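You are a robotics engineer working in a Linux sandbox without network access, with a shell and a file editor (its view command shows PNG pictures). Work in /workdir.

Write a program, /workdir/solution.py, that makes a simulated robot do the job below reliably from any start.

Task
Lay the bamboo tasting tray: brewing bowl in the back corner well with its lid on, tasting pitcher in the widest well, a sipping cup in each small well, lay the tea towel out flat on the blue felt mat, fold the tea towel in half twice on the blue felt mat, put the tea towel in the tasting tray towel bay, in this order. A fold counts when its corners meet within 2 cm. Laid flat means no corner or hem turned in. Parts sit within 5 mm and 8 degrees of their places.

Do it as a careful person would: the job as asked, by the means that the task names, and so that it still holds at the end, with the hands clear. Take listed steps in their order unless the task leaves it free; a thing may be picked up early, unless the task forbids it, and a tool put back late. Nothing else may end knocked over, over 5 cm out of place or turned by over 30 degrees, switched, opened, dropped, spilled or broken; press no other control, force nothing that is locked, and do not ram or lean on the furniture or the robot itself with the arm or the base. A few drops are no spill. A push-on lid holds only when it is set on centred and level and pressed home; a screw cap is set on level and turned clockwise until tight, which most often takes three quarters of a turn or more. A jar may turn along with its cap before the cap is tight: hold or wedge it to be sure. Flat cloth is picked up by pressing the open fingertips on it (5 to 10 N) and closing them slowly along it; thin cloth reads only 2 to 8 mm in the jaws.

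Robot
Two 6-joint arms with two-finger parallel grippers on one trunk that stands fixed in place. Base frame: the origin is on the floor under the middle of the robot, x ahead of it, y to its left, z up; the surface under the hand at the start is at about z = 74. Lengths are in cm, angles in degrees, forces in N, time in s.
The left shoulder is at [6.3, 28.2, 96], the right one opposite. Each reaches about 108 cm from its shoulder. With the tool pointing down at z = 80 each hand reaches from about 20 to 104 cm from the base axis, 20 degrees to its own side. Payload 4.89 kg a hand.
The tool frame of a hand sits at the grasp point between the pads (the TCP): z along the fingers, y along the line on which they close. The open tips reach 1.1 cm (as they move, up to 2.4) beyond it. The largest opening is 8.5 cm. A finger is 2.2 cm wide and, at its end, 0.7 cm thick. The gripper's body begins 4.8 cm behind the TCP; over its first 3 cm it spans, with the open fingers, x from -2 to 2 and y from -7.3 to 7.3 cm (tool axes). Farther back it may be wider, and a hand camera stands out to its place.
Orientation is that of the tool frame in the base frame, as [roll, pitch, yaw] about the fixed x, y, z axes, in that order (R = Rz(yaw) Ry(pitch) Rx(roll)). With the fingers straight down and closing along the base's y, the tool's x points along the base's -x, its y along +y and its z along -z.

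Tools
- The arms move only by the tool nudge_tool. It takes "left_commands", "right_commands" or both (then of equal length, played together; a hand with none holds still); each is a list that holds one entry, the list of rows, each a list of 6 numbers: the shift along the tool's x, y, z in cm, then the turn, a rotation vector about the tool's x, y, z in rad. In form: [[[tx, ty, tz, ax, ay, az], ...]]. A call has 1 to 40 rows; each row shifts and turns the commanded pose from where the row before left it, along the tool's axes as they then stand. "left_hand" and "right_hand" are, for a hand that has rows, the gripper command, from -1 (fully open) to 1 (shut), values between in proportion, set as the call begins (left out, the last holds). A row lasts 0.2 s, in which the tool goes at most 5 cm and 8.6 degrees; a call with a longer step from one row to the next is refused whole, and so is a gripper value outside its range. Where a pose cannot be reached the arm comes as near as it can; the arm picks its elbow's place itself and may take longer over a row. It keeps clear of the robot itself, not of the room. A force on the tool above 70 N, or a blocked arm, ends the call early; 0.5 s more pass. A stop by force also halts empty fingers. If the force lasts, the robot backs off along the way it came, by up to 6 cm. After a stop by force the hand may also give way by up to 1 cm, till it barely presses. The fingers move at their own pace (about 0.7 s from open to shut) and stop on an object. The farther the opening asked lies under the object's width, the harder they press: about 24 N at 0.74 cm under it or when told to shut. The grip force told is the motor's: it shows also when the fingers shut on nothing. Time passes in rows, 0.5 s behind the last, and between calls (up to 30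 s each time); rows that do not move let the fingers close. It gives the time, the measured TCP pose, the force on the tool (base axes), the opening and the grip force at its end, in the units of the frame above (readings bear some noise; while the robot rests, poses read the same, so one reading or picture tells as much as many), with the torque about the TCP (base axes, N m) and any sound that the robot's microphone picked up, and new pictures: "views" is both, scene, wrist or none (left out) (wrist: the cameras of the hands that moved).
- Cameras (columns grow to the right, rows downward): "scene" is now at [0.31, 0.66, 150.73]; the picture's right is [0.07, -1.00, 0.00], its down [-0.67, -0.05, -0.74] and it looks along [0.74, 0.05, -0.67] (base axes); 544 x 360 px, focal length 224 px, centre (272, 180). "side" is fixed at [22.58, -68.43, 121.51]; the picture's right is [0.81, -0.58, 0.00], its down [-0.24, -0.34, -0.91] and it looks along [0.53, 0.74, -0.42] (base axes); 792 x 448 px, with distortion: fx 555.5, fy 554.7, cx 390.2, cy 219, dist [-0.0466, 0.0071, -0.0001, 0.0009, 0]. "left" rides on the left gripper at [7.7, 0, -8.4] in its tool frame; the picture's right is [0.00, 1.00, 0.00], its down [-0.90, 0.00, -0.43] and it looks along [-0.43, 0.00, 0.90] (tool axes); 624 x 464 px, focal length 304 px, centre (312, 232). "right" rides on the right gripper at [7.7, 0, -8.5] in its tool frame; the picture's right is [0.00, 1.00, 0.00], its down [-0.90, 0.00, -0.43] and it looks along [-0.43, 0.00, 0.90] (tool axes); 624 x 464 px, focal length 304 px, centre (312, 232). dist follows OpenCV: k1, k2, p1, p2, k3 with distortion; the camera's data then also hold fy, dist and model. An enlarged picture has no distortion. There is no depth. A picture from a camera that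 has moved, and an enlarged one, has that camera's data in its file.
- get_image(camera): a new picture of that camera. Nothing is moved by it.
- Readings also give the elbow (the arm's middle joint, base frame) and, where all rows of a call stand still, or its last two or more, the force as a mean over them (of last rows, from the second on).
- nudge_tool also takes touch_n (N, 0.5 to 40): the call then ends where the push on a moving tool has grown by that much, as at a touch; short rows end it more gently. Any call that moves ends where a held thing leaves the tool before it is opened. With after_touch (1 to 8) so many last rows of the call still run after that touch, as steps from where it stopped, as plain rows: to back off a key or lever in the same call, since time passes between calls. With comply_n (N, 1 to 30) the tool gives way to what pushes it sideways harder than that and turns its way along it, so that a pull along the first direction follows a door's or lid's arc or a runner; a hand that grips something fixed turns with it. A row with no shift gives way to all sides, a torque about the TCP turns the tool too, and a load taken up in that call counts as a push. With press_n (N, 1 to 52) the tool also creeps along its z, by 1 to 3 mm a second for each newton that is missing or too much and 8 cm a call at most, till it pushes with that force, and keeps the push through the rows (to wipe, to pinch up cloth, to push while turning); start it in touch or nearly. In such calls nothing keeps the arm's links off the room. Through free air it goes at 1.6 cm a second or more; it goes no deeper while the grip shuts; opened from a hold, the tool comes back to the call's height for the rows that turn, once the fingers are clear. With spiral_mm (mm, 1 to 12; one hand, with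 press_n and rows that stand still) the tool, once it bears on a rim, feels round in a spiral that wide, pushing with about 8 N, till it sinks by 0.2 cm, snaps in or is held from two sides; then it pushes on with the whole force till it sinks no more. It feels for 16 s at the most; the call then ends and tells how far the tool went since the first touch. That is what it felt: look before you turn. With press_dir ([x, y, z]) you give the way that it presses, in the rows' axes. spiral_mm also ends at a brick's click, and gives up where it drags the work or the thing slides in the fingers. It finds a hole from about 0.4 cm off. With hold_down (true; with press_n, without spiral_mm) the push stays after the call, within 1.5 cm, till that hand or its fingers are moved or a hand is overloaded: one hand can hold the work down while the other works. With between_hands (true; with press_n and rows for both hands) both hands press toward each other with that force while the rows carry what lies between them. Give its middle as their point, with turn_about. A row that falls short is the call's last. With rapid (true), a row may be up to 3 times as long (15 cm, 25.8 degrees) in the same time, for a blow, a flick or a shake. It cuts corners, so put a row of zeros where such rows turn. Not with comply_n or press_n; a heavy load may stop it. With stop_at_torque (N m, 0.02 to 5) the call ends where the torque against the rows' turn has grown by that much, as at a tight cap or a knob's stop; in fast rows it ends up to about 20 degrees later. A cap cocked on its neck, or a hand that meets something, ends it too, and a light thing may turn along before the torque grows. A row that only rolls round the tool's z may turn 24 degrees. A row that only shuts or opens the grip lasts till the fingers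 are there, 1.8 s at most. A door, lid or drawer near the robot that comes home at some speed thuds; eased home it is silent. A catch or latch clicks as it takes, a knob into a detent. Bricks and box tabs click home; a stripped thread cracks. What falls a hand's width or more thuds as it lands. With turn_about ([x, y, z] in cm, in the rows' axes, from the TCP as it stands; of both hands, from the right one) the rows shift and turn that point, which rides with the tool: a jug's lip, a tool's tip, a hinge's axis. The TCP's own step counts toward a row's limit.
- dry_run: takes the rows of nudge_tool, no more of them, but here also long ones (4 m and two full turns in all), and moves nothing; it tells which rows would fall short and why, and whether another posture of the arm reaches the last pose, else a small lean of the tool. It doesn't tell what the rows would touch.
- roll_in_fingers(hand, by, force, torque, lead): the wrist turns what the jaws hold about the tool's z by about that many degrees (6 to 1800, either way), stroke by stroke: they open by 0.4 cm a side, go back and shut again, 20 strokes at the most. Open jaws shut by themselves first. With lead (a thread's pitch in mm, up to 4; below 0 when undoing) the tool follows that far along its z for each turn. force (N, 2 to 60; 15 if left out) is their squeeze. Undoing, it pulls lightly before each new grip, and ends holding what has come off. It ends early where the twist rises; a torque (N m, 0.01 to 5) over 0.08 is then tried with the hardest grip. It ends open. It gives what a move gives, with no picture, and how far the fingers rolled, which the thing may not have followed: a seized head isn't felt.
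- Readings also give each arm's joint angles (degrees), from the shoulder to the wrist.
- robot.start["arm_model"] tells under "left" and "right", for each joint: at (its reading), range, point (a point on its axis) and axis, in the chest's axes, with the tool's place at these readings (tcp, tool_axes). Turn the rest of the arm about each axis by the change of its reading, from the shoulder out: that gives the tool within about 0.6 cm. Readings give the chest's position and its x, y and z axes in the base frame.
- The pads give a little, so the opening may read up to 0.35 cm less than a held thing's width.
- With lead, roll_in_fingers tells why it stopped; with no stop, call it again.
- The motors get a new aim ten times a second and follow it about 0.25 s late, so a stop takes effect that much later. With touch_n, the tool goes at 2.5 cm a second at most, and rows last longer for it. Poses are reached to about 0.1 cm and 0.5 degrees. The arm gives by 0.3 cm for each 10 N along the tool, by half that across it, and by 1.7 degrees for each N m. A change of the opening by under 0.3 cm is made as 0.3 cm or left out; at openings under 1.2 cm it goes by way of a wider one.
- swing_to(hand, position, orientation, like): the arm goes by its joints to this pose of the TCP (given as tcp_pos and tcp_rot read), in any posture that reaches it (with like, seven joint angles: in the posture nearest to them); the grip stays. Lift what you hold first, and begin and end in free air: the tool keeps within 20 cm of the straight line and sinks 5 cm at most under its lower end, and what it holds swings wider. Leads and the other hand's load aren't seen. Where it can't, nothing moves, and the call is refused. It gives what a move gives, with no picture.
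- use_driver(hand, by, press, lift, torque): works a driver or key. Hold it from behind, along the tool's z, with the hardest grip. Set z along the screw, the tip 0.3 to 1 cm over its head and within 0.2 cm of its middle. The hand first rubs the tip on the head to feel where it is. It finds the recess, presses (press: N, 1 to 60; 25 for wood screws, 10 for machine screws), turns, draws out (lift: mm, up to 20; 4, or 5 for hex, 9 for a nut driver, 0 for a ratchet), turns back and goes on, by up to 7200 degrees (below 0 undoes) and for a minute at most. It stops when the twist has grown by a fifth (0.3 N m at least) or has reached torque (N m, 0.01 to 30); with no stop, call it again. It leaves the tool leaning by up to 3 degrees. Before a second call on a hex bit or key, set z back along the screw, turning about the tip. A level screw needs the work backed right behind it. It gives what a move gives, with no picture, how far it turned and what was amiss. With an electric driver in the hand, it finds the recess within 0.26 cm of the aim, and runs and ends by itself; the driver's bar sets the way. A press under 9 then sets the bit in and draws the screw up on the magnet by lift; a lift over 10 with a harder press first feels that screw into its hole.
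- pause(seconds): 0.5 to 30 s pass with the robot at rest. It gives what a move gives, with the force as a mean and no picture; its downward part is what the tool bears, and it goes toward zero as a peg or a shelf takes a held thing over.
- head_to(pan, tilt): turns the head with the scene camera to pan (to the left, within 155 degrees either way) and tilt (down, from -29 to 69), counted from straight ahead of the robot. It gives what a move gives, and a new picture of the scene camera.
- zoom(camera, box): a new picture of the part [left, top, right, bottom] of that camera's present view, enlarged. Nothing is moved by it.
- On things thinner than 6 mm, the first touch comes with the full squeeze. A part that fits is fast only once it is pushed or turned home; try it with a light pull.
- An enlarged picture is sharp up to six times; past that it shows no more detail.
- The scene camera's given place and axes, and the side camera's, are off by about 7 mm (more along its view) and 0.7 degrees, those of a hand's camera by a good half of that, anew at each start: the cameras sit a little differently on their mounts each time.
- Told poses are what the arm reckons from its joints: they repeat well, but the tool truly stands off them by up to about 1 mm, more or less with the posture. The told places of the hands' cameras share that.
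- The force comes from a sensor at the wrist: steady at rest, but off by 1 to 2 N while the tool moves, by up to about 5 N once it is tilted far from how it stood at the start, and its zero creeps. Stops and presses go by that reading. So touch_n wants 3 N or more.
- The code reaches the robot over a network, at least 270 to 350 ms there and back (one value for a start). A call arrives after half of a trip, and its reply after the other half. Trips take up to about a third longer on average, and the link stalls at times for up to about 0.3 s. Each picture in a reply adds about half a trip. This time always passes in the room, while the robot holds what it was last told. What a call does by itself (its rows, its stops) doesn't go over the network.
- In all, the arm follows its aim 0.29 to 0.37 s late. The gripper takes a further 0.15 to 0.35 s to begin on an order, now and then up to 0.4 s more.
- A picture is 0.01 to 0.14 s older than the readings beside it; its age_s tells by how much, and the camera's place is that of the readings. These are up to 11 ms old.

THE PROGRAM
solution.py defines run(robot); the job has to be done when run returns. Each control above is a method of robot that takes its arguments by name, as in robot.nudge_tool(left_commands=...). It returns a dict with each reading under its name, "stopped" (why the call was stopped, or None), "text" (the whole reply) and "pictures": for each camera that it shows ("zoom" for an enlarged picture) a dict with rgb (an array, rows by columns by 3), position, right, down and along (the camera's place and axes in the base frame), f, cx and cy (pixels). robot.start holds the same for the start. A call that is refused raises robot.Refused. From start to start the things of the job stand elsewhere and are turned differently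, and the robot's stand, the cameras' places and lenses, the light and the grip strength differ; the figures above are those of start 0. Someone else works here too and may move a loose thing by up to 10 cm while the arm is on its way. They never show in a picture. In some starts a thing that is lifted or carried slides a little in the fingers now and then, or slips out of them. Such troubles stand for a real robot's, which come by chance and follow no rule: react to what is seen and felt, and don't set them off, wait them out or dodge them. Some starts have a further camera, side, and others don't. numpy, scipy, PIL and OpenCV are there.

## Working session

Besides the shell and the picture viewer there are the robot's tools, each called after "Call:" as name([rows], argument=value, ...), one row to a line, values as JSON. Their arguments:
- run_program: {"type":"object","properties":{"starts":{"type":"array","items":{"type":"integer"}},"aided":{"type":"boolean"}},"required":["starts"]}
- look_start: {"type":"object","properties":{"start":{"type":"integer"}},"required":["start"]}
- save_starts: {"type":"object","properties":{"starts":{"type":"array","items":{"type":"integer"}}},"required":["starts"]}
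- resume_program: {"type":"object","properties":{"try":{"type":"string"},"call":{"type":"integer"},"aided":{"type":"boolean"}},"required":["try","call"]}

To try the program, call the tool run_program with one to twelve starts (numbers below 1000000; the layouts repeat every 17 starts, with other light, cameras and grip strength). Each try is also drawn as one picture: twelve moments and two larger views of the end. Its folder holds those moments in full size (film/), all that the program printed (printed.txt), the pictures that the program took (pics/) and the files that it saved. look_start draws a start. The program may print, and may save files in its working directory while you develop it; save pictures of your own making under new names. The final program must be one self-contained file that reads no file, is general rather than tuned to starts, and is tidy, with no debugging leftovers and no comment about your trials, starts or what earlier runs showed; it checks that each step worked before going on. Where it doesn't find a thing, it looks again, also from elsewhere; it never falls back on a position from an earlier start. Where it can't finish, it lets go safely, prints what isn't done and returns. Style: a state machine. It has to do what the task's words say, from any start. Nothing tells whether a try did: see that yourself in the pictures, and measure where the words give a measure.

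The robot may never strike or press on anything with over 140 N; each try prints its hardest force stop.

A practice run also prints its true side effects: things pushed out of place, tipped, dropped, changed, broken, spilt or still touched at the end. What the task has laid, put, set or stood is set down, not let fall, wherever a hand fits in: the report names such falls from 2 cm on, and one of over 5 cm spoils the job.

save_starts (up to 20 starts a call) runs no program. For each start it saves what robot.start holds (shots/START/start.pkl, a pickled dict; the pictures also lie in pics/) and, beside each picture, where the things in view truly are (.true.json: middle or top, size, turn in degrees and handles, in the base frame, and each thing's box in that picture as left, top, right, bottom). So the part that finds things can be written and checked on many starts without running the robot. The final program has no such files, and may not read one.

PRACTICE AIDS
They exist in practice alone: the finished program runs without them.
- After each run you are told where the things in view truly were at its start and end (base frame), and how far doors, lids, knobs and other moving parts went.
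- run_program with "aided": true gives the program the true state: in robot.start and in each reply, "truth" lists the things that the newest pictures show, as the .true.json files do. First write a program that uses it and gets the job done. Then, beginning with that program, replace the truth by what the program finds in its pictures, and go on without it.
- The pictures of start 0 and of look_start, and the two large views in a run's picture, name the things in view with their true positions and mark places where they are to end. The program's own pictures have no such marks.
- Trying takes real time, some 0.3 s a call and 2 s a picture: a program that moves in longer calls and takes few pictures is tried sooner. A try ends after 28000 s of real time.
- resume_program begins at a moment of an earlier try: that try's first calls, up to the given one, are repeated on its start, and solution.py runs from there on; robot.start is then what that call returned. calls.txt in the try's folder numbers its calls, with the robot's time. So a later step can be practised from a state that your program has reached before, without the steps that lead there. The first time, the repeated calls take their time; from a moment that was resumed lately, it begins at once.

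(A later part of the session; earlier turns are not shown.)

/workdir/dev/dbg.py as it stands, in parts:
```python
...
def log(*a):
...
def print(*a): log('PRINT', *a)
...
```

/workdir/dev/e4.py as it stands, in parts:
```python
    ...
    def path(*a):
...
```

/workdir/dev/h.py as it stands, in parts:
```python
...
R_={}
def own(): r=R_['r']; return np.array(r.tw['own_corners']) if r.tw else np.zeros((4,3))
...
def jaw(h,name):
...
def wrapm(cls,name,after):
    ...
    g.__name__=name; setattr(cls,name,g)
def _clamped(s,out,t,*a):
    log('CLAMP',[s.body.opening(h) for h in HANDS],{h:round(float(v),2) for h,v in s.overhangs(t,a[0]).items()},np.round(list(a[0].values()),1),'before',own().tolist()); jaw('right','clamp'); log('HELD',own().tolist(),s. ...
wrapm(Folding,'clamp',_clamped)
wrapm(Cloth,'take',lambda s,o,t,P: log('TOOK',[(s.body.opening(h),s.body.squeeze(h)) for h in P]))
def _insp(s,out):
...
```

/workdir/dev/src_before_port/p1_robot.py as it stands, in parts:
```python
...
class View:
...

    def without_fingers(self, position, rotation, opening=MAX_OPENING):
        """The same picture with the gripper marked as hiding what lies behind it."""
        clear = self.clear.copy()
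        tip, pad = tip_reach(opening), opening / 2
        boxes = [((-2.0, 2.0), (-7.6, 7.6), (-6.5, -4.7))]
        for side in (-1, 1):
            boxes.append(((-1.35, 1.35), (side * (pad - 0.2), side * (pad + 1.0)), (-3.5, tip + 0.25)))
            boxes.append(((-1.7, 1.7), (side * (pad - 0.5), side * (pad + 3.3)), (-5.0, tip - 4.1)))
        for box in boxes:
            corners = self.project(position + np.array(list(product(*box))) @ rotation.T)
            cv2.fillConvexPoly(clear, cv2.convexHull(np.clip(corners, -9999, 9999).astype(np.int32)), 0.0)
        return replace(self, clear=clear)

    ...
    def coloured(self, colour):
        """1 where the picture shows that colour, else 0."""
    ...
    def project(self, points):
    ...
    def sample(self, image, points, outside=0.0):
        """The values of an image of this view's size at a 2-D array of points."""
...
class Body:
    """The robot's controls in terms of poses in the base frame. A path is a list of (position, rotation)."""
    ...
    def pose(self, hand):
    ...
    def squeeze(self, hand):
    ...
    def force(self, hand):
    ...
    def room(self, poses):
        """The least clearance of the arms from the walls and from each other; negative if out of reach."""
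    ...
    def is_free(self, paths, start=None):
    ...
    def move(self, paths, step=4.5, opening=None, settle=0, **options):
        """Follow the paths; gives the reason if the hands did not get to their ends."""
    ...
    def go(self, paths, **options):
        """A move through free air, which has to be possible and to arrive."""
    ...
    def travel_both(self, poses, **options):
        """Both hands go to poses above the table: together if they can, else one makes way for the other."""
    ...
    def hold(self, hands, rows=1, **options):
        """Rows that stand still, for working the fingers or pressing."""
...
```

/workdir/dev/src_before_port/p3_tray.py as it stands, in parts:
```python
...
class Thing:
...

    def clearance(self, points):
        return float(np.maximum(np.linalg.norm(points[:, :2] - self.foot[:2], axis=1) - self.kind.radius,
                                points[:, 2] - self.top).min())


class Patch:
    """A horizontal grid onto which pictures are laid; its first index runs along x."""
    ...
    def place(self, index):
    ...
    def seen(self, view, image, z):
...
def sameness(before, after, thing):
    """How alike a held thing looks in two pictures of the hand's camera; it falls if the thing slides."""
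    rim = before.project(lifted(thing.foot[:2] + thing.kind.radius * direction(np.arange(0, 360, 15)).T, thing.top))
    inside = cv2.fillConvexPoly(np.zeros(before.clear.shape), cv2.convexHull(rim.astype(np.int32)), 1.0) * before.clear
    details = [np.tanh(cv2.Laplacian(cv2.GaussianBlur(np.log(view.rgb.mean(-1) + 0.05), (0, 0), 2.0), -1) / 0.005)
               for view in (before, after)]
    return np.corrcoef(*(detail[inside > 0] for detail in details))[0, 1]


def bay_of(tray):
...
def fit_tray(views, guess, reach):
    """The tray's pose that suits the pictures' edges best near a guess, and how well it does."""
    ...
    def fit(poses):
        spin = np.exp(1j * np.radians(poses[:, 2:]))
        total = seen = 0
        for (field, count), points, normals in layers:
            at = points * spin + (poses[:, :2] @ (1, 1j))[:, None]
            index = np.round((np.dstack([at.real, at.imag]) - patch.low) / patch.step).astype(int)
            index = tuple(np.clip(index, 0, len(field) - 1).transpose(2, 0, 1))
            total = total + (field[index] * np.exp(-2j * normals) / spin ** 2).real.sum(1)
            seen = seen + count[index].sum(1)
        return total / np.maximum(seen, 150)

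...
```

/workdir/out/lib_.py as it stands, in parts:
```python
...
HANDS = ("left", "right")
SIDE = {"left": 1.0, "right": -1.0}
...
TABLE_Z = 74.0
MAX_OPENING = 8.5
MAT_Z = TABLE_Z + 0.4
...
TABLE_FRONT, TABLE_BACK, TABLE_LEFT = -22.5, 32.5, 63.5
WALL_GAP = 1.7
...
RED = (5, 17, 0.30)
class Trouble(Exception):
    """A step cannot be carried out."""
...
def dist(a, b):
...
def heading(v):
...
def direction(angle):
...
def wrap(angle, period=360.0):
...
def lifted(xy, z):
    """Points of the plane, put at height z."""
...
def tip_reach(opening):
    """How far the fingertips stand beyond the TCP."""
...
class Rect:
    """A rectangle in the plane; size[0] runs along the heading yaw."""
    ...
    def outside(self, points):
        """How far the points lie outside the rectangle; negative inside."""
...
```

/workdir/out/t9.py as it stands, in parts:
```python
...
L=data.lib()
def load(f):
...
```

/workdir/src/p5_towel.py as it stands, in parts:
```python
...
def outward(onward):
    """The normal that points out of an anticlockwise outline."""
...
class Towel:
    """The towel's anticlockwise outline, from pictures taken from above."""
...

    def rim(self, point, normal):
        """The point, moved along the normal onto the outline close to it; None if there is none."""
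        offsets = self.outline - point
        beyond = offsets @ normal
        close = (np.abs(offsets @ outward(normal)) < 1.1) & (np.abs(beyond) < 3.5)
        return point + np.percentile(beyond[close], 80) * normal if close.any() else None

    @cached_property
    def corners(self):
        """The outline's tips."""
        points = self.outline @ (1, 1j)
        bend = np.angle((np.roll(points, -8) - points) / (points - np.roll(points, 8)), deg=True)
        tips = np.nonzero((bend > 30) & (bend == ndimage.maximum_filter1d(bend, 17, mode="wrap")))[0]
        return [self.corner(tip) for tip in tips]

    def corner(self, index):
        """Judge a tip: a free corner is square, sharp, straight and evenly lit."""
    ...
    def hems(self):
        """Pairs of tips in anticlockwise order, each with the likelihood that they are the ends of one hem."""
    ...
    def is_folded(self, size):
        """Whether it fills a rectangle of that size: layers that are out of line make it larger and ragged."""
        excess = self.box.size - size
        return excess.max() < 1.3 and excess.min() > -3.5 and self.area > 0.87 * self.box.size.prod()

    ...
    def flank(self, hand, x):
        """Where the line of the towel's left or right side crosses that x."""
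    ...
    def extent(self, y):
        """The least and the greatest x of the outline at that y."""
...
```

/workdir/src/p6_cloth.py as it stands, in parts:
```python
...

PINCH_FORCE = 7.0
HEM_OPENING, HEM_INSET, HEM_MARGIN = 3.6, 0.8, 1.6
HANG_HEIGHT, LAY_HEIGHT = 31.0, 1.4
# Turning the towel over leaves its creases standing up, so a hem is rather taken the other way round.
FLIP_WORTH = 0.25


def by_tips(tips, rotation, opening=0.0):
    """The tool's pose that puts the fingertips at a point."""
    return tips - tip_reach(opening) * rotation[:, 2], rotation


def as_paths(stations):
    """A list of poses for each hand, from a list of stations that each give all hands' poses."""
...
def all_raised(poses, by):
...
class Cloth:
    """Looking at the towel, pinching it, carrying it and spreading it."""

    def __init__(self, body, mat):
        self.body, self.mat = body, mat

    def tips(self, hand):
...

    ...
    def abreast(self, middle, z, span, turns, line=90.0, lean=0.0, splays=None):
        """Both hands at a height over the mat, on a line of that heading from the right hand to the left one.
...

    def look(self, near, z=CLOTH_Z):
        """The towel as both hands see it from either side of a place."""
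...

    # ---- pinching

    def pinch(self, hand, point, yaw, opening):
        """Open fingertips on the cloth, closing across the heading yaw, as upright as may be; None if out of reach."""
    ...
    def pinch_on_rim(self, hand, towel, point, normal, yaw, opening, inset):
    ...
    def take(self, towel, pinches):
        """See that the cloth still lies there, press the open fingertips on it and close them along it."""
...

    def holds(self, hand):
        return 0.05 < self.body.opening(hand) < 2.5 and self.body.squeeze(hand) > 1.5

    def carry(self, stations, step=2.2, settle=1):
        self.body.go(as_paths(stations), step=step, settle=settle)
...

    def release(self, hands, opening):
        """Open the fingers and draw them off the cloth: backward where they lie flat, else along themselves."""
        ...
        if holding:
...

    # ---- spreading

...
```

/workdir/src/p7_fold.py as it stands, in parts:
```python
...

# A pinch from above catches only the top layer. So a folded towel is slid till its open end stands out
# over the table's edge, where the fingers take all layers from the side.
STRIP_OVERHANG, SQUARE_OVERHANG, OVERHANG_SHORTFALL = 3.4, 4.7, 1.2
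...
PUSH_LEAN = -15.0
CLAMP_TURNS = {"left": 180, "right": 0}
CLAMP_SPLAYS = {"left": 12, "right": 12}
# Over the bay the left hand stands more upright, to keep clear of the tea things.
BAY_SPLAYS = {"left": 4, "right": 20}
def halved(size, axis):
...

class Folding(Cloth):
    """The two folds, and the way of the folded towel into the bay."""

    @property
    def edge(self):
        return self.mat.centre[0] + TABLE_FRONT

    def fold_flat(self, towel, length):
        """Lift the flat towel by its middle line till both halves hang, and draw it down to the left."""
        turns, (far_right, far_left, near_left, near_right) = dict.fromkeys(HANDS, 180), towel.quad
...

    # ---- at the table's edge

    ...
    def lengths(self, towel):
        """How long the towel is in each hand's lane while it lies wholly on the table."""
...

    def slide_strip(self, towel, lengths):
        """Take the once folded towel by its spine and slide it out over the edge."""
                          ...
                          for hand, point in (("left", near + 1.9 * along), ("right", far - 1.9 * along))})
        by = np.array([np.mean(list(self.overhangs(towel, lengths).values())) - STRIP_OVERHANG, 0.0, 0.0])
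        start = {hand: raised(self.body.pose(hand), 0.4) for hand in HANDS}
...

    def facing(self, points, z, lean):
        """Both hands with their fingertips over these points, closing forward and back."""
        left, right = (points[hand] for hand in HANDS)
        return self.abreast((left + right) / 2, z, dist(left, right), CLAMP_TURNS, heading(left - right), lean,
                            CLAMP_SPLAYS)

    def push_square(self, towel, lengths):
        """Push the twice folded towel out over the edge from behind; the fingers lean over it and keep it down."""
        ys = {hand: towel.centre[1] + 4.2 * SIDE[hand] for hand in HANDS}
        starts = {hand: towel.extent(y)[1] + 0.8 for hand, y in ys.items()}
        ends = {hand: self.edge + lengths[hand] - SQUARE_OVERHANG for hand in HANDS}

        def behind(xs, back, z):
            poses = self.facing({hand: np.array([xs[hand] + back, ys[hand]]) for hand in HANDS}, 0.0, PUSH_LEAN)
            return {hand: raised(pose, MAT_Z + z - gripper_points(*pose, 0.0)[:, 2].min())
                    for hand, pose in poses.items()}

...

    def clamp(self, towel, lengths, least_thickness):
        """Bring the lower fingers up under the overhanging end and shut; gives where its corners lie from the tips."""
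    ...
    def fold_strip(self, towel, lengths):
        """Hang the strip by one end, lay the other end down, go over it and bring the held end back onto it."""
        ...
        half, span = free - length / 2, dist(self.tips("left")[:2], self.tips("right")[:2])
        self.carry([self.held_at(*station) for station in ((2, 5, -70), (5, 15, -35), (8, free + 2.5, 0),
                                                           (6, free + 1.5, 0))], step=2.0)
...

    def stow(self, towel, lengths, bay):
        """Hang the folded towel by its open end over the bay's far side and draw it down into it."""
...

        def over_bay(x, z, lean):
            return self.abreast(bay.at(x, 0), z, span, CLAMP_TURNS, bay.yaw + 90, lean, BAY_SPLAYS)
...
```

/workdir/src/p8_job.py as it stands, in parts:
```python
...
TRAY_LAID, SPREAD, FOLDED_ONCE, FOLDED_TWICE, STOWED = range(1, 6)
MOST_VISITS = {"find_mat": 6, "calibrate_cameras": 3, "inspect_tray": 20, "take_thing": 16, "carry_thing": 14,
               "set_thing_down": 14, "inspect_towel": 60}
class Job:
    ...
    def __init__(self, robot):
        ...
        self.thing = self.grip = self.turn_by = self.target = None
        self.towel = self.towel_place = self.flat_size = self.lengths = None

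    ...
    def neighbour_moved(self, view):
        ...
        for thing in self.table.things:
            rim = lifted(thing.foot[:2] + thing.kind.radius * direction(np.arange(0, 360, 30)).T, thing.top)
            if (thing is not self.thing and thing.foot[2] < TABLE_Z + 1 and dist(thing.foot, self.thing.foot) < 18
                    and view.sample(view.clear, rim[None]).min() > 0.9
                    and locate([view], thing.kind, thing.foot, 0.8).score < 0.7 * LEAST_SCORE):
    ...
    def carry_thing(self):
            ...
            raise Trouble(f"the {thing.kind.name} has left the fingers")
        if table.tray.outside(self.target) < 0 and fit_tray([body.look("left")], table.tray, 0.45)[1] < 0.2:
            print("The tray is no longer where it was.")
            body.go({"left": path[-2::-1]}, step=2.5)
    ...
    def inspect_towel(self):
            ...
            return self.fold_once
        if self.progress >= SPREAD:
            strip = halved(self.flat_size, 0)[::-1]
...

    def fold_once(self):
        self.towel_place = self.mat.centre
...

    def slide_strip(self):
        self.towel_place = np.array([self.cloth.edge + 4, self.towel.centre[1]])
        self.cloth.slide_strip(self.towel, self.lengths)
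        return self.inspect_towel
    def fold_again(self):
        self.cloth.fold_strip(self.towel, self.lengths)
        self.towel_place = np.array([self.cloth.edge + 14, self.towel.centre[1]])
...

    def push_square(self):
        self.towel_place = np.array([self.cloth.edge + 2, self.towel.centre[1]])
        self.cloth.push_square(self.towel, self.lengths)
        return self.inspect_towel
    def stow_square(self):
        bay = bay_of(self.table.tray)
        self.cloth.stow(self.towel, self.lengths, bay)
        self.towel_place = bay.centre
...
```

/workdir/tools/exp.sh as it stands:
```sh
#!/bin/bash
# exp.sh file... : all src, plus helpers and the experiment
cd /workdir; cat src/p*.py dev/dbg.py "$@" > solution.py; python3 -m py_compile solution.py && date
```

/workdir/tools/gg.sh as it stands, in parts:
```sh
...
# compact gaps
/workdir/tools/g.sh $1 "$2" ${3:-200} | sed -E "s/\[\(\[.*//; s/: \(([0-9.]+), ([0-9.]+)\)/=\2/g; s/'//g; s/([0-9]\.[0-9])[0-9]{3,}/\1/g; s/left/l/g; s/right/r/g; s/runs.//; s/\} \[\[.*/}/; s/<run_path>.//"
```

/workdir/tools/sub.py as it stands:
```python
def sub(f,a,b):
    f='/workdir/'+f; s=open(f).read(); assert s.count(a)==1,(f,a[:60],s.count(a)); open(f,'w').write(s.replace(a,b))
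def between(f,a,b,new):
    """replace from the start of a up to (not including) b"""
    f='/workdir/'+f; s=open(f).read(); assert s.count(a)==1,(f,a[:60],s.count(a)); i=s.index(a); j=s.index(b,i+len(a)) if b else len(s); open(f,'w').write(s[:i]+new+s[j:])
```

View /workdir/out/m.png

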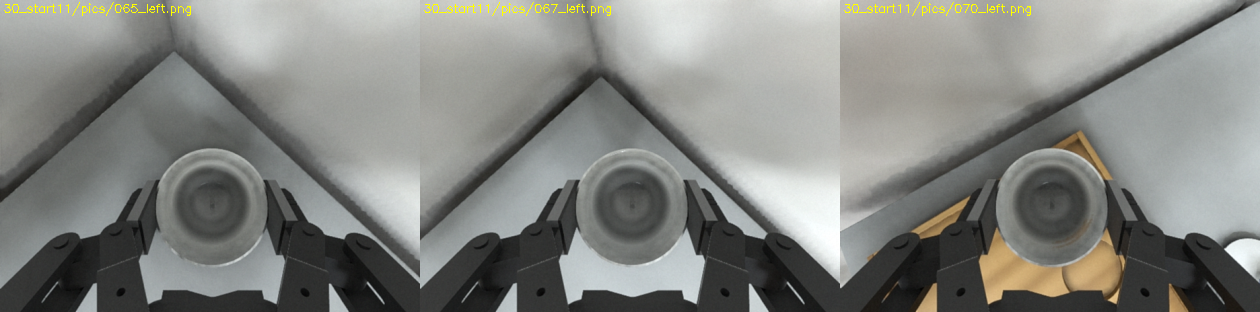

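```bash
cd /workdir && rm -rf dev/src_030 && cp -r src dev/src_030 && cat > out/ed.py <<'EOF'
import sys; sys.path.insert(0,'/workdir/tools')
from sub import *
f='src/p1_robot.py'
between(f,'    def without_fingers','    @cached_property\n    def hsv','''    def without(self, points):
        """The same picture with the body that these points span marked as hiding what lies behind it."""
        hull = cv2.convexHull(np.clip(self.project(points), -9999, 9999).astype(np.int32))
        return replace(self, clear=cv2.fillConvexPoly(self.clear.copy(), hull, 0.0))

    def without_fingers(self, position, rotation, opening=MAX_OPENING):
        tip, pad, view = tip_reach(opening), opening / 2, self
        boxes = [((-2.0, 2.0), (-7.6, 7.6), (-6.5, -4.7))]
        for side in (-1, 1):
            boxes.append(((-1.35, 1.35), (side * (pad - 0.2), side * (pad + 1.0)), (-3.5, tip + 0.25)))
            boxes.append(((-1.7, 1.7), (side * (pad - 0.5), side * (pad + 3.3)), (-5.0, tip - 4.1)))
        for box in boxes:
            view = view.without(position + np.array(list(product(*box))) @ rotation.T)
        return view

''')
f='src/p3_tray.py'
sub(f,'np.maximum(seen, 150)','np.maximum(seen, 40)')
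sub(f,'''    def clearance(self, points):
        return float(np.maximum(np.linalg.norm(points''','''    @property
    def rim(self):
        return lifted(self.foot[:2] + self.kind.radius * direction(np.arange(0, 360, 15)).T, self.top)

    def clearance(self, points):
        return float(np.maximum(np.linalg.norm(points''')
sub(f,'''    rim = before.project(lifted(thing.foot[:2] + thing.kind.radius * direction(np.arange(0, 360, 15)).T, thing.top))
    inside = cv2.fillConvexPoly(np.zeros(before.clear.shape), cv2.convexHull(rim.astype(np.int32)), 1.0) * before.clear
''','''    inside = before.clear - before.without(thing.rim).clear
''')
f='src/p8_job.py'
sub(f,'''            rim = lifted(thing.foot[:2] + thing.kind.radius * direction(np.arange(0, 360, 30)).T, thing.top)
''','')
sub(f,'view.sample(view.clear, rim[None])','view.sample(view.clear, thing.rim[None])')
sub(f,'''        if table.tray.outside(self.target) < 0 and fit_tray([body.look("left")], table.tray, 0.45)[1] < 0.2:
''','''        held = Thing(thing.kind, body.position("left") - release.pose(np.zeros(3))[0])
        view = body.look("left").without(np.vstack([held.rim, lifted(held.rim, held.foot[2])]))
        if table.tray.outside(self.target) < 0 and fit_tray([view], table.tray, 0.45)[1] < 0.2:
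''')

# ---- cloth
f='src/p6_cloth.py'
between(f,'PINCH_FORCE = 7.0','def by_tips','''PINCH_FORCE = 7.0
# A pinch from above creases the cloth and catches only its top layer. Where that matters, the towel is brought
# to stand out over the table's edge, and the fingers clamp it flat from the side.
CLAMP_LEAN, CLAMP_MARGIN, LEAST_OVERHANG = -75.0, 2.3, 2.3
FACING_TURNS = {"left": 180, "right": 0}
FACING_SPLAYS = {"left": 12, "right": 12}


''')
sub(f,'''"""Looking at the towel, pinching it, carrying it and spreading it."""

    def __init__(self, body, mat):
        self.body, self.mat = body, mat
''','''"""Looking at the towel, taking hold of it, carrying it and letting go of it."""

    def __init__(self, body, mat):
        self.body, self.mat = body, mat
        self.edge = mat.centre[0] + TABLE_FRONT
''')
between(f,'    def look(self, near','    # ---- pinching','''    def facing(self, points, z, lean):
        """Both hands with their fingertips over these points, closing forward and back."""
        left, right = (points[hand] for hand in HANDS)
        return self.abreast((left + right) / 2, z, dist(left, right), FACING_TURNS, heading(left - right), lean,
                            FACING_SPLAYS)

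    def views_from(self, middle, z, lean=0.0):
        self.body.travel_both(self.abreast(middle, z, 22.0, FACING_TURNS, lean=lean), opening=MAX_OPENING, settle=1)
        return {hand: self.body.look(hand) for hand in HANDS}

    def look(self, near):
        """The towel as both hands see it from either side of a place."""
        views = self.views_from(np.array([min(near[0], self.mat.centre[0]) - 2, near[1]]), 26.6)
        return Towel(list(views.values()), near)

''')
between(f,'    def holds(self, hand)','    def carry(self','''    # ---- clamping at the table's edge

    def lanes(self, towel):
        """The y at which each hand is to take the towel's near end."""
        return {hand: towel.flank(hand, self.edge - 1) - SIDE[hand] * CLAMP_MARGIN for hand in HANDS}

    def overhangs(self, towel):
        """How far the towel stands out over the edge in each lane; where it droops, a look from the front tells."""
        lanes = self.lanes(towel)
        overhangs = {hand: self.edge - towel.extent(y)[0] for hand, y in lanes.items()}
        if max(overhangs.values()) > 0:
            views = self.views_from(np.array([self.edge - 16, np.mean(list(lanes.values()))]), 22.0, -25.0)
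            for hand, view in views.items():
                patch = Patch((self.edge - 6, lanes[hand]), (6.0, 0.5), 0.1)
                red = patch.seen(view, view.coloured(RED), TABLE_Z).mean(1).sum() * patch.step
                overhangs[hand] = red if red > 0.2 else min(overhangs[hand], 0.0)
        return overhangs

    def clamp(self, towel, overhangs, layers):
        """Bring the lower fingers up under the overhanging end, and shut them on so many layers."""
        body, lanes = self.body, self.lanes(towel)
        depth = np.clip(max(overhangs.values()) + 0.2, 3.5, 7.0)
        opening = min(depth + 2.5, MAX_OPENING)

        def lower_tips(x, z, lean=CLAMP_LEAN):
            points = {hand: np.array([self.edge + x, y]) for hand, y in lanes.items()}
            poses = {}
            for hand, (position, rotation) in self.facing(points, TABLE_Z - MAT_Z + z, lean).items():
                upward = rotation[:, 1] * np.sign(rotation[2, 1])
                middle = position + tip_reach(0.0) * rotation[:, 2] + opening / 2 * upward
                poses[hand] = by_tips(middle, rotation, opening)
            return poses

        body.travel_both(lower_tips(-4.6, 10.0, CLAMP_LEAN / 2), opening=opening)
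        body.go(as_paths([lower_tips(-4.8, 0.0), lower_tips(-3.8, -depth)]), step=3.0)
        body.move(as_paths([lower_tips(-0.55, -depth), lower_tips(-0.55, 0.9)]), step=1.0, touch_n=8)
        body.hold(HANDS, rows=2, opening=0.0)
        if min(body.opening(hand) for hand in HANDS) < 0.07 * layers:
            self.release(HANDS, opening)
            raise Trouble("the fingers did not catch all layers")

    def held_at(self, x, z, lean):
        """Both hands at that distance from the table's edge, each straight ahead of where it is."""
        return self.facing({hand: np.array([self.edge + x, self.tips(hand)[1]]) for hand in HANDS}, z, lean)

    # ---- holding

    def span(self):
        return dist(self.tips("left")[:2], self.tips("right")[:2])

    def holds(self, hand):
        return 0.05 < self.body.opening(hand) < 2.5 and self.body.squeeze(hand) > 1.5

''')
between(f,'    # ---- spreading',None,'''
# ---------------------------------------------------------------- spreading the towel

HEM_OPENING, HEM_INSET, HEM_MARGIN = 3.6, 0.8, 1.6
HANG_HEIGHT, HEM_OVERHANG = 31.0, 4.2
# Turning the towel over leaves its creases standing up, so a hem is rather taken the other way round.
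FLIP_WORTH = 0.25


@dataclass
class Lift:
    """How to lift the towel: each hand's pinch, its turn against the hem, and the hand with the better corner."""
    pinches: dict
    turns: dict
    near: str

    @property
    def line(self):
        return 90 + 90 * SIDE[self.near]


class Spreading(Cloth):
    """The towel is opened out along the table's edge, then taken by the hem that hangs over and laid on the mat."""

    def lift_stations(self, lift):
        left, right = (lift.pinches[hand].point for hand in HANDS)
        middle, span, line = (left + right) / 2, dist(left, right) - 0.5, heading(left - right)
        return [self.abreast(middle + share * (self.mat.centre - middle), 6 + (HANG_HEIGHT - 6) * share, span,
                             lift.turns, line + share * wrap(90 - line)) for share in np.linspace(0, 1, 5)]

    def draw_stations(self, lift, span):
        """The hanging towel turns, touches down and is drawn out along the edge."""
        centre = np.array([self.edge - HEM_OVERHANG + HEM_MARGIN + span / 2, self.mat.centre[1] - 5])
        start = centre + 20 * direction(lift.line - 90)
        return ([self.abreast(self.mat.centre + share * (start - self.mat.centre), HANG_HEIGHT, span, lift.turns,
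                              90 + share * (lift.line - 90)) for share in (0.25, 0.5, 0.75, 1.0)]
                + [self.abreast(centre + far * direction(lift.line - 90), z, span, lift.turns, lift.line)
                   for far, z in ((16, 23), (-10.5, 5), (-14.2, 1.4))])

    def plan_lift(self, towel):
        """The best way to lift the towel by the two ends of a hem; None if there is none."""
        most, best = 0.0, None
        for merit, first, second in towel.hems():
            ends = [(first, first.onward, outward(first.onward)), (second, second.back, -outward(second.back))]
            for flipped, halves, near in product((False, True), product((0, 180), repeat=2), HANDS):
                taken = dict(zip(HANDS, ends[::-1] if flipped else ends))
                worth = (merit * (FLIP_WORTH if flipped else 1.0) * 0.97 ** (sum(halves) / 180)
                         * (0.5 if taken[near][0].score < max(first.score, second.score) else 1.0))
                if worth <= most:
                    continue
                pinches = {hand: self.pinch_on_rim(hand, towel, corner.point + HEM_MARGIN * along, normal,
                                                   heading(along) + half, HEM_OPENING, HEM_INSET)
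                           for (hand, (corner, along, normal)), half in zip(taken.items(), halves)}
                if None in pinches.values():
                    continue
                lift = Lift(pinches, {"left": 180 + halves[0], "right": halves[1]}, near)
                poses = {hand: pinch.pose for hand, pinch in pinches.items()}
                span = max(dist(first.point, second.point) - 2 * HEM_MARGIN, 20.0)
                stations = [poses, *self.lift_stations(lift), *self.draw_stations(lift, span)]
                if self.body.is_free(as_paths(stations), start=all_raised(poses, 5)):
                    most, best = worth, lift
        return best

    def pull(self):
        """How hard the towel draws the hands together."""
        self.body.hold(HANDS, rows=3)
        return (self.body.force("right") - self.body.force("left"))[1] / 2

    def stretch(self, turns):
        """Part the hands till the hem between them is just taut; gives their distance."""
        span, slack = self.span(), self.pull()
        while span < 31:
            span += 1.0
            self.carry([self.abreast(self.mat.centre, HANG_HEIGHT, span, turns)], step=0.4, settle=0)
            pull = self.pull() - slack
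            if pull > 0.9:
                return span - pull / 2.2
        return span

    def open_out(self, towel, lift):
        """Lift the towel by two corners, let it hang and draw it out with one side over the table's edge."""
        self.take(towel, lift.pinches)
        self.carry(self.lift_stations(lift), step=2.5)
        self.carry(self.draw_stations(lift, self.stretch(lift.turns)))
        self.release(HANDS, 5.5)

    def lay_flat(self, towel, overhangs):
        """Clamp the overhanging hem, let the towel hang and draw it out over the mat from the far side."""
        self.clamp(towel, overhangs, 1)
        span, bite = self.span(), np.mean(list(overhangs.values())) - 1.0
        line = 90 - np.degrees((overhangs["left"] - overhangs["right"]) / span)

        def over_mat(x, z, lean):
            return self.abreast(self.mat.centre + (x, 0), z - bite, span, FACING_TURNS, line, lean, FACING_SPLAYS)

        self.carry([self.held_at(2, 5, -70), self.held_at(6, 18, -30), over_mat(-4, 33, 0), over_mat(17, 33, 0)],
                   step=2.5)
        self.carry([over_mat(19, 29.5, 0), over_mat(15, 23.5, -5), over_mat(bite - 10.5, bite + 5.5, -45),
                    over_mat(bite - 15.2, bite + 1.9, -62)], step=2.0)
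        self.release(HANDS, 1.5)
''')

f='src/p7_fold.py'
between(f,'# A pinch from above catches','# Over the bay','''STRIP_OVERHANG, SQUARE_OVERHANG = 3.4, 4.5
PUSH_LEAN = -40.0
''')
between(f,'class Folding(Cloth)','    def fold_flat','''class Folding(Spreading):
    """The two folds, and the way of the folded towel into the bay."""

''')
between(f,'    # ---- at the table\'s edge','    def slide_strip','')
sub(f,'def slide_strip(self, towel, lengths):','def slide_strip(self, towel, overhangs):')
sub(f,'np.mean(list(self.overhangs(towel, lengths).values())) - STRIP','np.mean(list(overhangs.values())) - STRIP')
between(f,'    def facing(self','    def push_square','')
sub(f,'def push_square(self, towel, lengths):','def push_square(self, towel, overhangs):')
sub(f,'''+ 0.8 for hand, y in ys.items()}
        ends = {hand: self.edge + lengths[hand] - SQUARE_OVERHANG for hand in HANDS}''','''+ 1.5 for hand, y in ys.items()}
        ends = {hand: max(starts[hand] - 1.3 + overhangs[hand] - SQUARE_OVERHANG, self.edge + 7.5) for hand in HANDS}''')
between(f,'    def clamp(self','        self.carry([self.held_at(*station) for station in ((2, 5','''    def fold_strip(self, towel, overhangs, lengths):
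        """Hang the strip by one end, lay the other end down, go over it and bring the held end back onto it."""
        self.clamp(towel, overhangs, 2)
        corners = {hand: np.array([towel.extent(y)[1] - lengths[hand] - self.edge + 1.0,
                                   y + SIDE[hand] * CLAMP_MARGIN - self.tips(hand)[1]])
                   for hand, y in self.lanes(towel).items()}
        length = np.mean(list(lengths.values()))
        free = length + np.mean([corner[0] for corner in corners.values()])
        half, span = free - length / 2, self.span()
''')
between(f,'    def stow(self','        def over_bay','''    def stow(self, towel, overhangs, length, bay):
        """Hang the folded towel by its open end over the bay's far side and draw it down into it."""
        self.clamp(towel, overhangs, 4)
        free = length + 1.0 - np.mean(list(overhangs.values()))
        span, end = self.span(), length / 2 - free + 0.5

''')
s=open('/workdir/'+f).read().replace('CLAMP_TURNS','FACING_TURNS').replace('CLAMP_SPLAYS','FACING_SPLAYS'); open('/workdir/'+f,'w').write(s)

f='src/p8_job.py'
sub(f,'self.flat_size = self.lengths = None','self.flat_size = self.lengths = self.overhangs = None')
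between(f,'        if self.progress >= SPREAD:','    def fold_once','''        if on_mat:
            self.lengths = {hand: np.ptp(towel.extent(y)) for hand, y in cloth.lanes(towel).items()}
        if self.progress >= SPREAD:
            strip = halved(self.flat_size, 0)[::-1]
            square = halved(strip, 0)
            if towel.is_folded(strip) and (on_mat or self.progress >= FOLDED_ONCE):
                self.progress = FOLDED_ONCE
                return self.fold_again if self.hangs_over(LEAST_OVERHANG) else self.slide_strip
            if towel.is_folded(square) and self.progress >= (FOLDED_ONCE if on_mat else FOLDED_TWICE):
                self.progress = FOLDED_TWICE
                if bay_of(self.table.tray).outside(towel.outline).max() < 0.3:
                    self.progress = STOWED
                    return None
                return self.stow_square if self.hangs_over(SQUARE_OVERHANG - 1.0) else self.push_square
        self.progress = TRAY_LAID
        return self.lay_flat if self.hangs_over(LEAST_OVERHANG) else self.open_out

    def hangs_over(self, least):
        """Whether the towel stands out over the table's edge far enough for both hands."""
        self.overhangs = self.cloth.overhangs(self.towel)
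        return min(self.overhangs.values()) > least

    def open_out(self):
        lift = self.cloth.plan_lift(self.towel)
        if lift is None:
            raise Trouble("no way to take the towel")
        self.towel_place = self.mat.centre - (10, 5)
        self.cloth.open_out(self.towel, lift)
        return self.inspect_towel

    def lay_flat(self):
        self.cloth.lay_flat(self.towel, self.overhangs)
        self.towel_place = self.mat.centre
        return self.inspect_towel

''')
sub(f,'slide_strip(self.towel, self.lengths)','slide_strip(self.towel, self.overhangs)')
sub(f,'fold_strip(self.towel, self.lengths)','fold_strip(self.towel, self.overhangs, self.lengths)')
sub(f,'push_square(self.towel, self.lengths)','push_square(self.towel, self.overhangs)')
sub(f,'stow(self.towel, self.lengths, bay)','stow(self.towel, self.overhangs, np.mean(list(self.lengths.values())), bay)')
sub('src/p5_towel.py','excess.min() > -3.5','excess.min() > -5.5')
f='dev/h.py'
between(f,'def _clamped','wrapm(Cloth,\'take\'','''def _clamped(s,out,t,ov,n):
    b=own().tolist(); jaw('right','clamp'); log('CLAMP',[s.body.opening(h) for h in HANDS],np.round(list(ov.values()),2),'HELD',own().tolist(),s.tips('left'),s.tips('right'))
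wrapm(Cloth,'clamp',_clamped)
def _over(s,out,t):
    if max(out.values())>0:
        j=R_['j']; L=j.lengths or dict(left=0,right=0)
        log('OVER',np.round(list(out.values()),2),'top',np.round([s.edge-t.extent(y)[0] for y in s.lanes(t).values()],2),'far',np.round([s.edge+L[h]-t.extent(y)[1] for h,y in s.lanes(t).items()],2),'true',[(round(58.5-p[0],1),round(p[2]-74,1),round(p[1])) for p in own().tolist() if p[0]<59.5])
        log('NOTE','o%.1f,%.1f'%tuple(out.values()))
wrapm(Cloth,'overhangs',_over)
wrapm(Spreading,'stretch',lambda s,o,t: log('SPAN',o,t))
''')
EOF
python3 out/ed.py && cat > dev/x.py <<'EOF'
SKIP_TRAY=True
MOST_VISITS.update(open_out=2,lay_flat=2,fold_once=1,fold_again=1,push_square=2,stow_square=2,slide_strip=2,inspect_towel=14)
EOF
tools/exp.sh dev/h.py dev/x.py && cat > out/t8.py <<'EOF'
import sys,glob,pickle,numpy as np,time
sys.path.insert(0,'/workdir/dev'); sys.path.insert(0,'/workdir/out'); import data
from t9 import load,L
globals().update({k:v for k,v in vars(L).items() if not k.startswith('__')})
np.set_printoptions(precision=1,suppress=True,linewidth=200)
class R: start=pickle.load(open('/workdir/shots/0/start.pkl','rb'))
b=Body(R); mat=Rect(np.array([81,-5.5]),0.,np.array([36.,35.])); b.walls=mat.centre+(TABLE_BACK,TABLE_LEFT)+WALL_GAP; c=Folding(b,mat)
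if __name__=='__main__':
  for near in HANDS:
   for T in ({'left':180,'right':0},{'left':360,'right':0},{'left':180,'right':180},{'left':360,'right':180}):
    for span in (18,21.5,26):
      lf=Lift(None,T,near); print(near,T,span,[round(b.room(p),1) for p in c.draw_stations(lf,span)])
  vs,near,tw=load('/workdir/runs/030_start4/d_180_spread_towel.pkl'); t=Towel(vs,near); t0=time.time(); lf=c.plan_lift(t); print(time.time()-t0,lf and (lf.turns,lf.near,[p.point for p in lf.pinches.values()]))
  for y in (-12,-5,0): print(b.room(c.abreast(np.array([42.5,y]),22,22,FACING_TURNS,lean=-25)))
EOF
python3 out/t8.py
```

```text
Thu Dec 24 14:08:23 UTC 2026
left {'left': 180, 'right': 0} 18 [9.4, 7.6, 4.5, 0.5, 0.5, -9.0, -9.0]
left {'left': 180, 'right': 0} 21.5 [12.7, 10.6, 6.8, 2.3, 3.3, -9.0, -9.0]
left {'left': 180, 'right': 0} 26 [17.1, 14.4, 10.0, 4.6, 5.6, -9.0, -9.0]
left {'left': 360, 'right': 0} 18 [2.8, 2.8, -9.0, 0.5, 0.5, -9.0, -9.0]
left {'left': 360, 'right': 0} 21.5 [6.3, 6.1, -9.0, 2.3, 3.3, -9.0, -9.0]
left {'left': 360, 'right': 0} 26 [10.8, 10.3, -9.0, 4.6, 5.6, -9.0, -9.0]
left {'left': 180, 'right': 180} 18 [2.8, 2.8, 2.6, 0.5, 0.5, -2.2, -2.3]
left {'left': 180, 'right': 180} 21.5 [6.3, 6.2, 5.7, 2.3, 3.3, 1.3, 1.1]
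left {'left': 180, 'right': 180} 26 [10.8, 10.4, 9.6, 4.6, 5.6, 5.7, 5.6]
left {'left': 360, 'right': 180} 18 [-4.0, -4.0, -9.0, -4.5, -4.0, -4.0, -4.0]
left {'left': 360, 'right': 180} 21.5 [-0.5, -0.6, -9.0, -1.7, -0.5, -0.5, -0.5]
left {'left': 360, 'right': 180} 26 [4.0, 3.6, -9.0, 2.0, 3.0, 4.0, 4.0]
right {'left': 180, 'right': 0} 18 [9.8, 9.2, 7.7, 4.6, 3.8, -0.2, -0.6]
right {'left': 180, 'right': 0} 21.5 [13.2, 12.6, 10.5, 6.8, 5.7, 2.8, 2.4]
right {'left': 180, 'right': 0} 26 [17.7, 16.9, 14.1, 7.7, 7.8, 6.9, 6.6]
right {'left': 360, 'right': 0} 18 [3.2, 3.0, 2.5, 0.8, 1.6, -0.2, -0.6]
right {'left': 360, 'right': 0} 21.5 [6.6, 6.3, 5.5, 3.9, 4.6, 2.8, 2.4]
right {'left': 360, 'right': 0} 26 [11.1, 10.5, 9.6, 7.7, 7.8, 6.9, 6.6]
right {'left': 180, 'right': 180} 18 [3.2, 2.9, 1.7, -9.0, -9.0, -0.2, -0.6]
right {'left': 180, 'right': 180} 21.5 [6.6, 6.1, 4.7, -9.0, -9.0, 2.8, 2.4]
right {'left': 180, 'right': 180} 26 [11.1, 10.3, 8.5, -9.0, -9.0, 6.9, 6.6]
right {'left': 360, 'right': 180} 18 [-3.2, -2.4, -1.3, -9.0, -9.0, -4.0, -4.0]
right {'left': 360, 'right': 180} 21.5 [-0.0, 0.1, 0.1, -9.0, -9.0, -0.5, -0.5]
right {'left': 360, 'right': 180} 26 [4.4, 4.0, 3.6, -9.0, -9.0, 4.0, 4.0]
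0.37898874282836914 ({'left': 180, 'right': 0}, 'right', [array([ 67.7, -23.8]), array([ 72.4, -40.9])])
13.399999999999999
11.736881686642239
9.618603178517457
```

```bash
cd /workdir && cat > out/ed.py <<'EOF'
import sys; sys.path.insert(0,'/workdir/tools')
from sub import *
f='src/p6_cloth.py'
between(f,'        start = centre + 20 * direction','    def plan_lift','''        back, splays = direction(lift.line - 90), {hand: (1.5 if hand == lift.near else 0.8) * max(30 - span, 0)
                                                   for hand in HANDS}
        return ([self.abreast(self.mat.centre + share * (centre + 20 * back - self.mat.centre), HANG_HEIGHT, span,
                              lift.turns, 90 + share * (lift.line - 90), splays=splays) for share in (1 / 3, 2 / 3, 1)]
                + [self.abreast(centre + far * back, z, span, lift.turns, lift.line, splays=splays)
                   for far, z in ((16, 23), (-10.5, 5), (-14.2, 1.4))])

''')
sub(f,'2 * HEM_MARGIN, 20.0)','2 * HEM_MARGIN, 18.0)')
EOF
python3 out/ed.py; tools/exp.sh dev/h.py dev/x.py; sed -i 's/for span in (18,21.5,26)/for span in (12,15,18,21.5,26,29)/' out/t8.py; python3 out/t8.py | grep -E "^left \{'left': 180, 'right': 180|^right \{'left': 180, 'right': 0|^[0-9]"; grep -E "^  \[" runs/030_start0/log.txt | grep -A14 press_n | sed -n 3,16p | cut -c1-170
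```

```text
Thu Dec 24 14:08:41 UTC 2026
left {'left': 180, 'right': 180} 12 [0.1, 0.1, 0.1, 0.1, -3.1, -3.3]
left {'left': 180, 'right': 180} 15 [2.8, 2.8, 2.1, 1.6, -1.2, -1.3]
left {'left': 180, 'right': 180} 18 [5.2, 5.2, 3.7, 3.3, 0.9, 0.8]
left {'left': 180, 'right': 180} 21.5 [8.0, 7.8, 4.9, 5.6, 3.6, 3.5]
left {'left': 180, 'right': 180} 26 [11.5, 10.9, 5.5, 7.2, 6.8, 6.7]
left {'left': 180, 'right': 180} 29 [13.9, 12.9, 6.2, 7.1, 8.7, 8.1]
right {'left': 180, 'right': 0} 12 [12.8, 11.6, 8.0, 9.8, 11.9, 11.6]
right {'left': 180, 'right': 0} 15 [14.6, 13.0, 9.3, 10.4, 11.7, 11.5]
right {'left': 180, 'right': 0} 18 [16.0, 14.4, 10.1, 10.0, 11.5, 11.3]
right {'left': 180, 'right': 0} 21.5 [17.7, 15.9, 9.4, 9.8, 11.2, 11.0]
right {'left': 180, 'right': 0} 26 [19.7, 17.6, -9.0, 9.1, 10.9, 10.7]
right {'left': 180, 'right': 0} 29 [21.0, 18.5, -9.0, 8.5, 10.7, 10.5]
0.2867114543914795 ({'left': 180, 'right': 180}, 'left', [array([ 67.7, -23.8]), array([ 72.4, -40.9])])
13.399999999999999
11.736881686642239
9.618603178517457
  [174 t=335.1 439s n=2 ] l [67.65, -23.88, 77.03] F[1.5, -2.0, 1.5] w=0.2 g=23.9 r [72.62, -41.22, 76.92] F[0.0, -0.8, 0.4] w=0.17 g=23.4 
  [175 t=340.5 460s n=21 ] l [80.92, 3.33, 107.64] F[0.4, -0.2, -0.9] w=0.2 g=23.3 r [80.83, -14.17, 107.67] F[0.2, -0.5, 0.0] w=0.17 g=23.6 
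  [176 t=342.1 464s n=3 ] l [80.92, 3.32, 107.63] F[0.6, -0.2, -1.1] w=0.2 g=24.2 r [80.83, -14.21, 107.69] F[0.3, -0.7, -0.1] w=0.17 g=23.4 
  [177 t=343.6 469s n=2 ] l [80.85, 3.73, 107.75] F[0.5, 0.1, -0.2] w=0.2 g=23.8 r [80.97, -14.73, 107.79] F[0.1, -0.8, -0.1] w=0.17 g=23.4 
  [178 t=345.2 474s n=3 ] l [80.84, 3.74, 107.76] F[0.8, 0.3, -0.2] w=0.2 g=23.7 r [80.96, -14.73, 107.8] F[0.0, -0.6, -0.1] w=0.17 g=24.3 
  [179 t=346.6 478s n=2 ] l [80.85, 4.24, 107.77] F[1.3, 0.0, 0.1] w=0.2 g=24.0 r [80.98, -15.27, 107.8] F[-0.4, -0.2, 0.1] w=0.17 g=23.5 
  [180 t=348.2 483s n=3 ] l [80.85, 4.24, 107.77] F[1.3, 0.1, 0.1] w=0.2 g=23.7 r [80.98, -15.27, 107.78] F[-0.4, -0.3, -0.1] w=0.17 g=23.7 
  [181 t=349.7 487s n=2 ] l [80.85, 4.61, 107.85] F[0.7, -2.8, -0.1] w=0.2 g=23.6 r [80.85, -15.64, 107.75] F[0.2, 2.0, -0.1] w=0.17 g=23.6 
  [182 t=351.3 491s n=3 ] l [80.85, 4.62, 107.85] F[0.8, -2.7, -0.1] w=0.2 g=24.0 r [80.85, -15.64, 107.75] F[0.1, 2.0, -0.2] w=0.17 g=23.9 
  [183 t=359.0 522s n=33 ] l [66.75, 4.15, 78.17] F[0.5, 0.3, -0.2] w=0.2 g=24.4 r [66.69, -15.32, 78.26] F[0.5, -0.4, 0.5] w=0.17 g=23.9 
  [184 t=361.4 527s n=2 ] l [66.75, 4.15, 78.17] F[0.5, 0.1, 0.1] w=5.57 g=0.0 r [66.69, -15.32, 78.25] F[0.3, -0.3, 0.6] w=5.48 g=0.0 
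  [185 t=364.1 529s n=8 ] l [66.71, 4.17, 86.15] F[0.2, 0.4, -0.5] w=5.57 g=0.1 r [66.68, -15.27, 86.3] F[-0.5, -0.1, -0.2] w=5.48 g=0.0 
  [186 t=366.3 530s n=6 ] l [78.93, 5.49, 103.44] F[0.6, 0.5, 0.3] w=8.53 g=0.1 r [78.98, -16.52, 103.35] F[0.1, -0.9, 0.3] w=8.47 g=0.2 
  [187 pic left]
```

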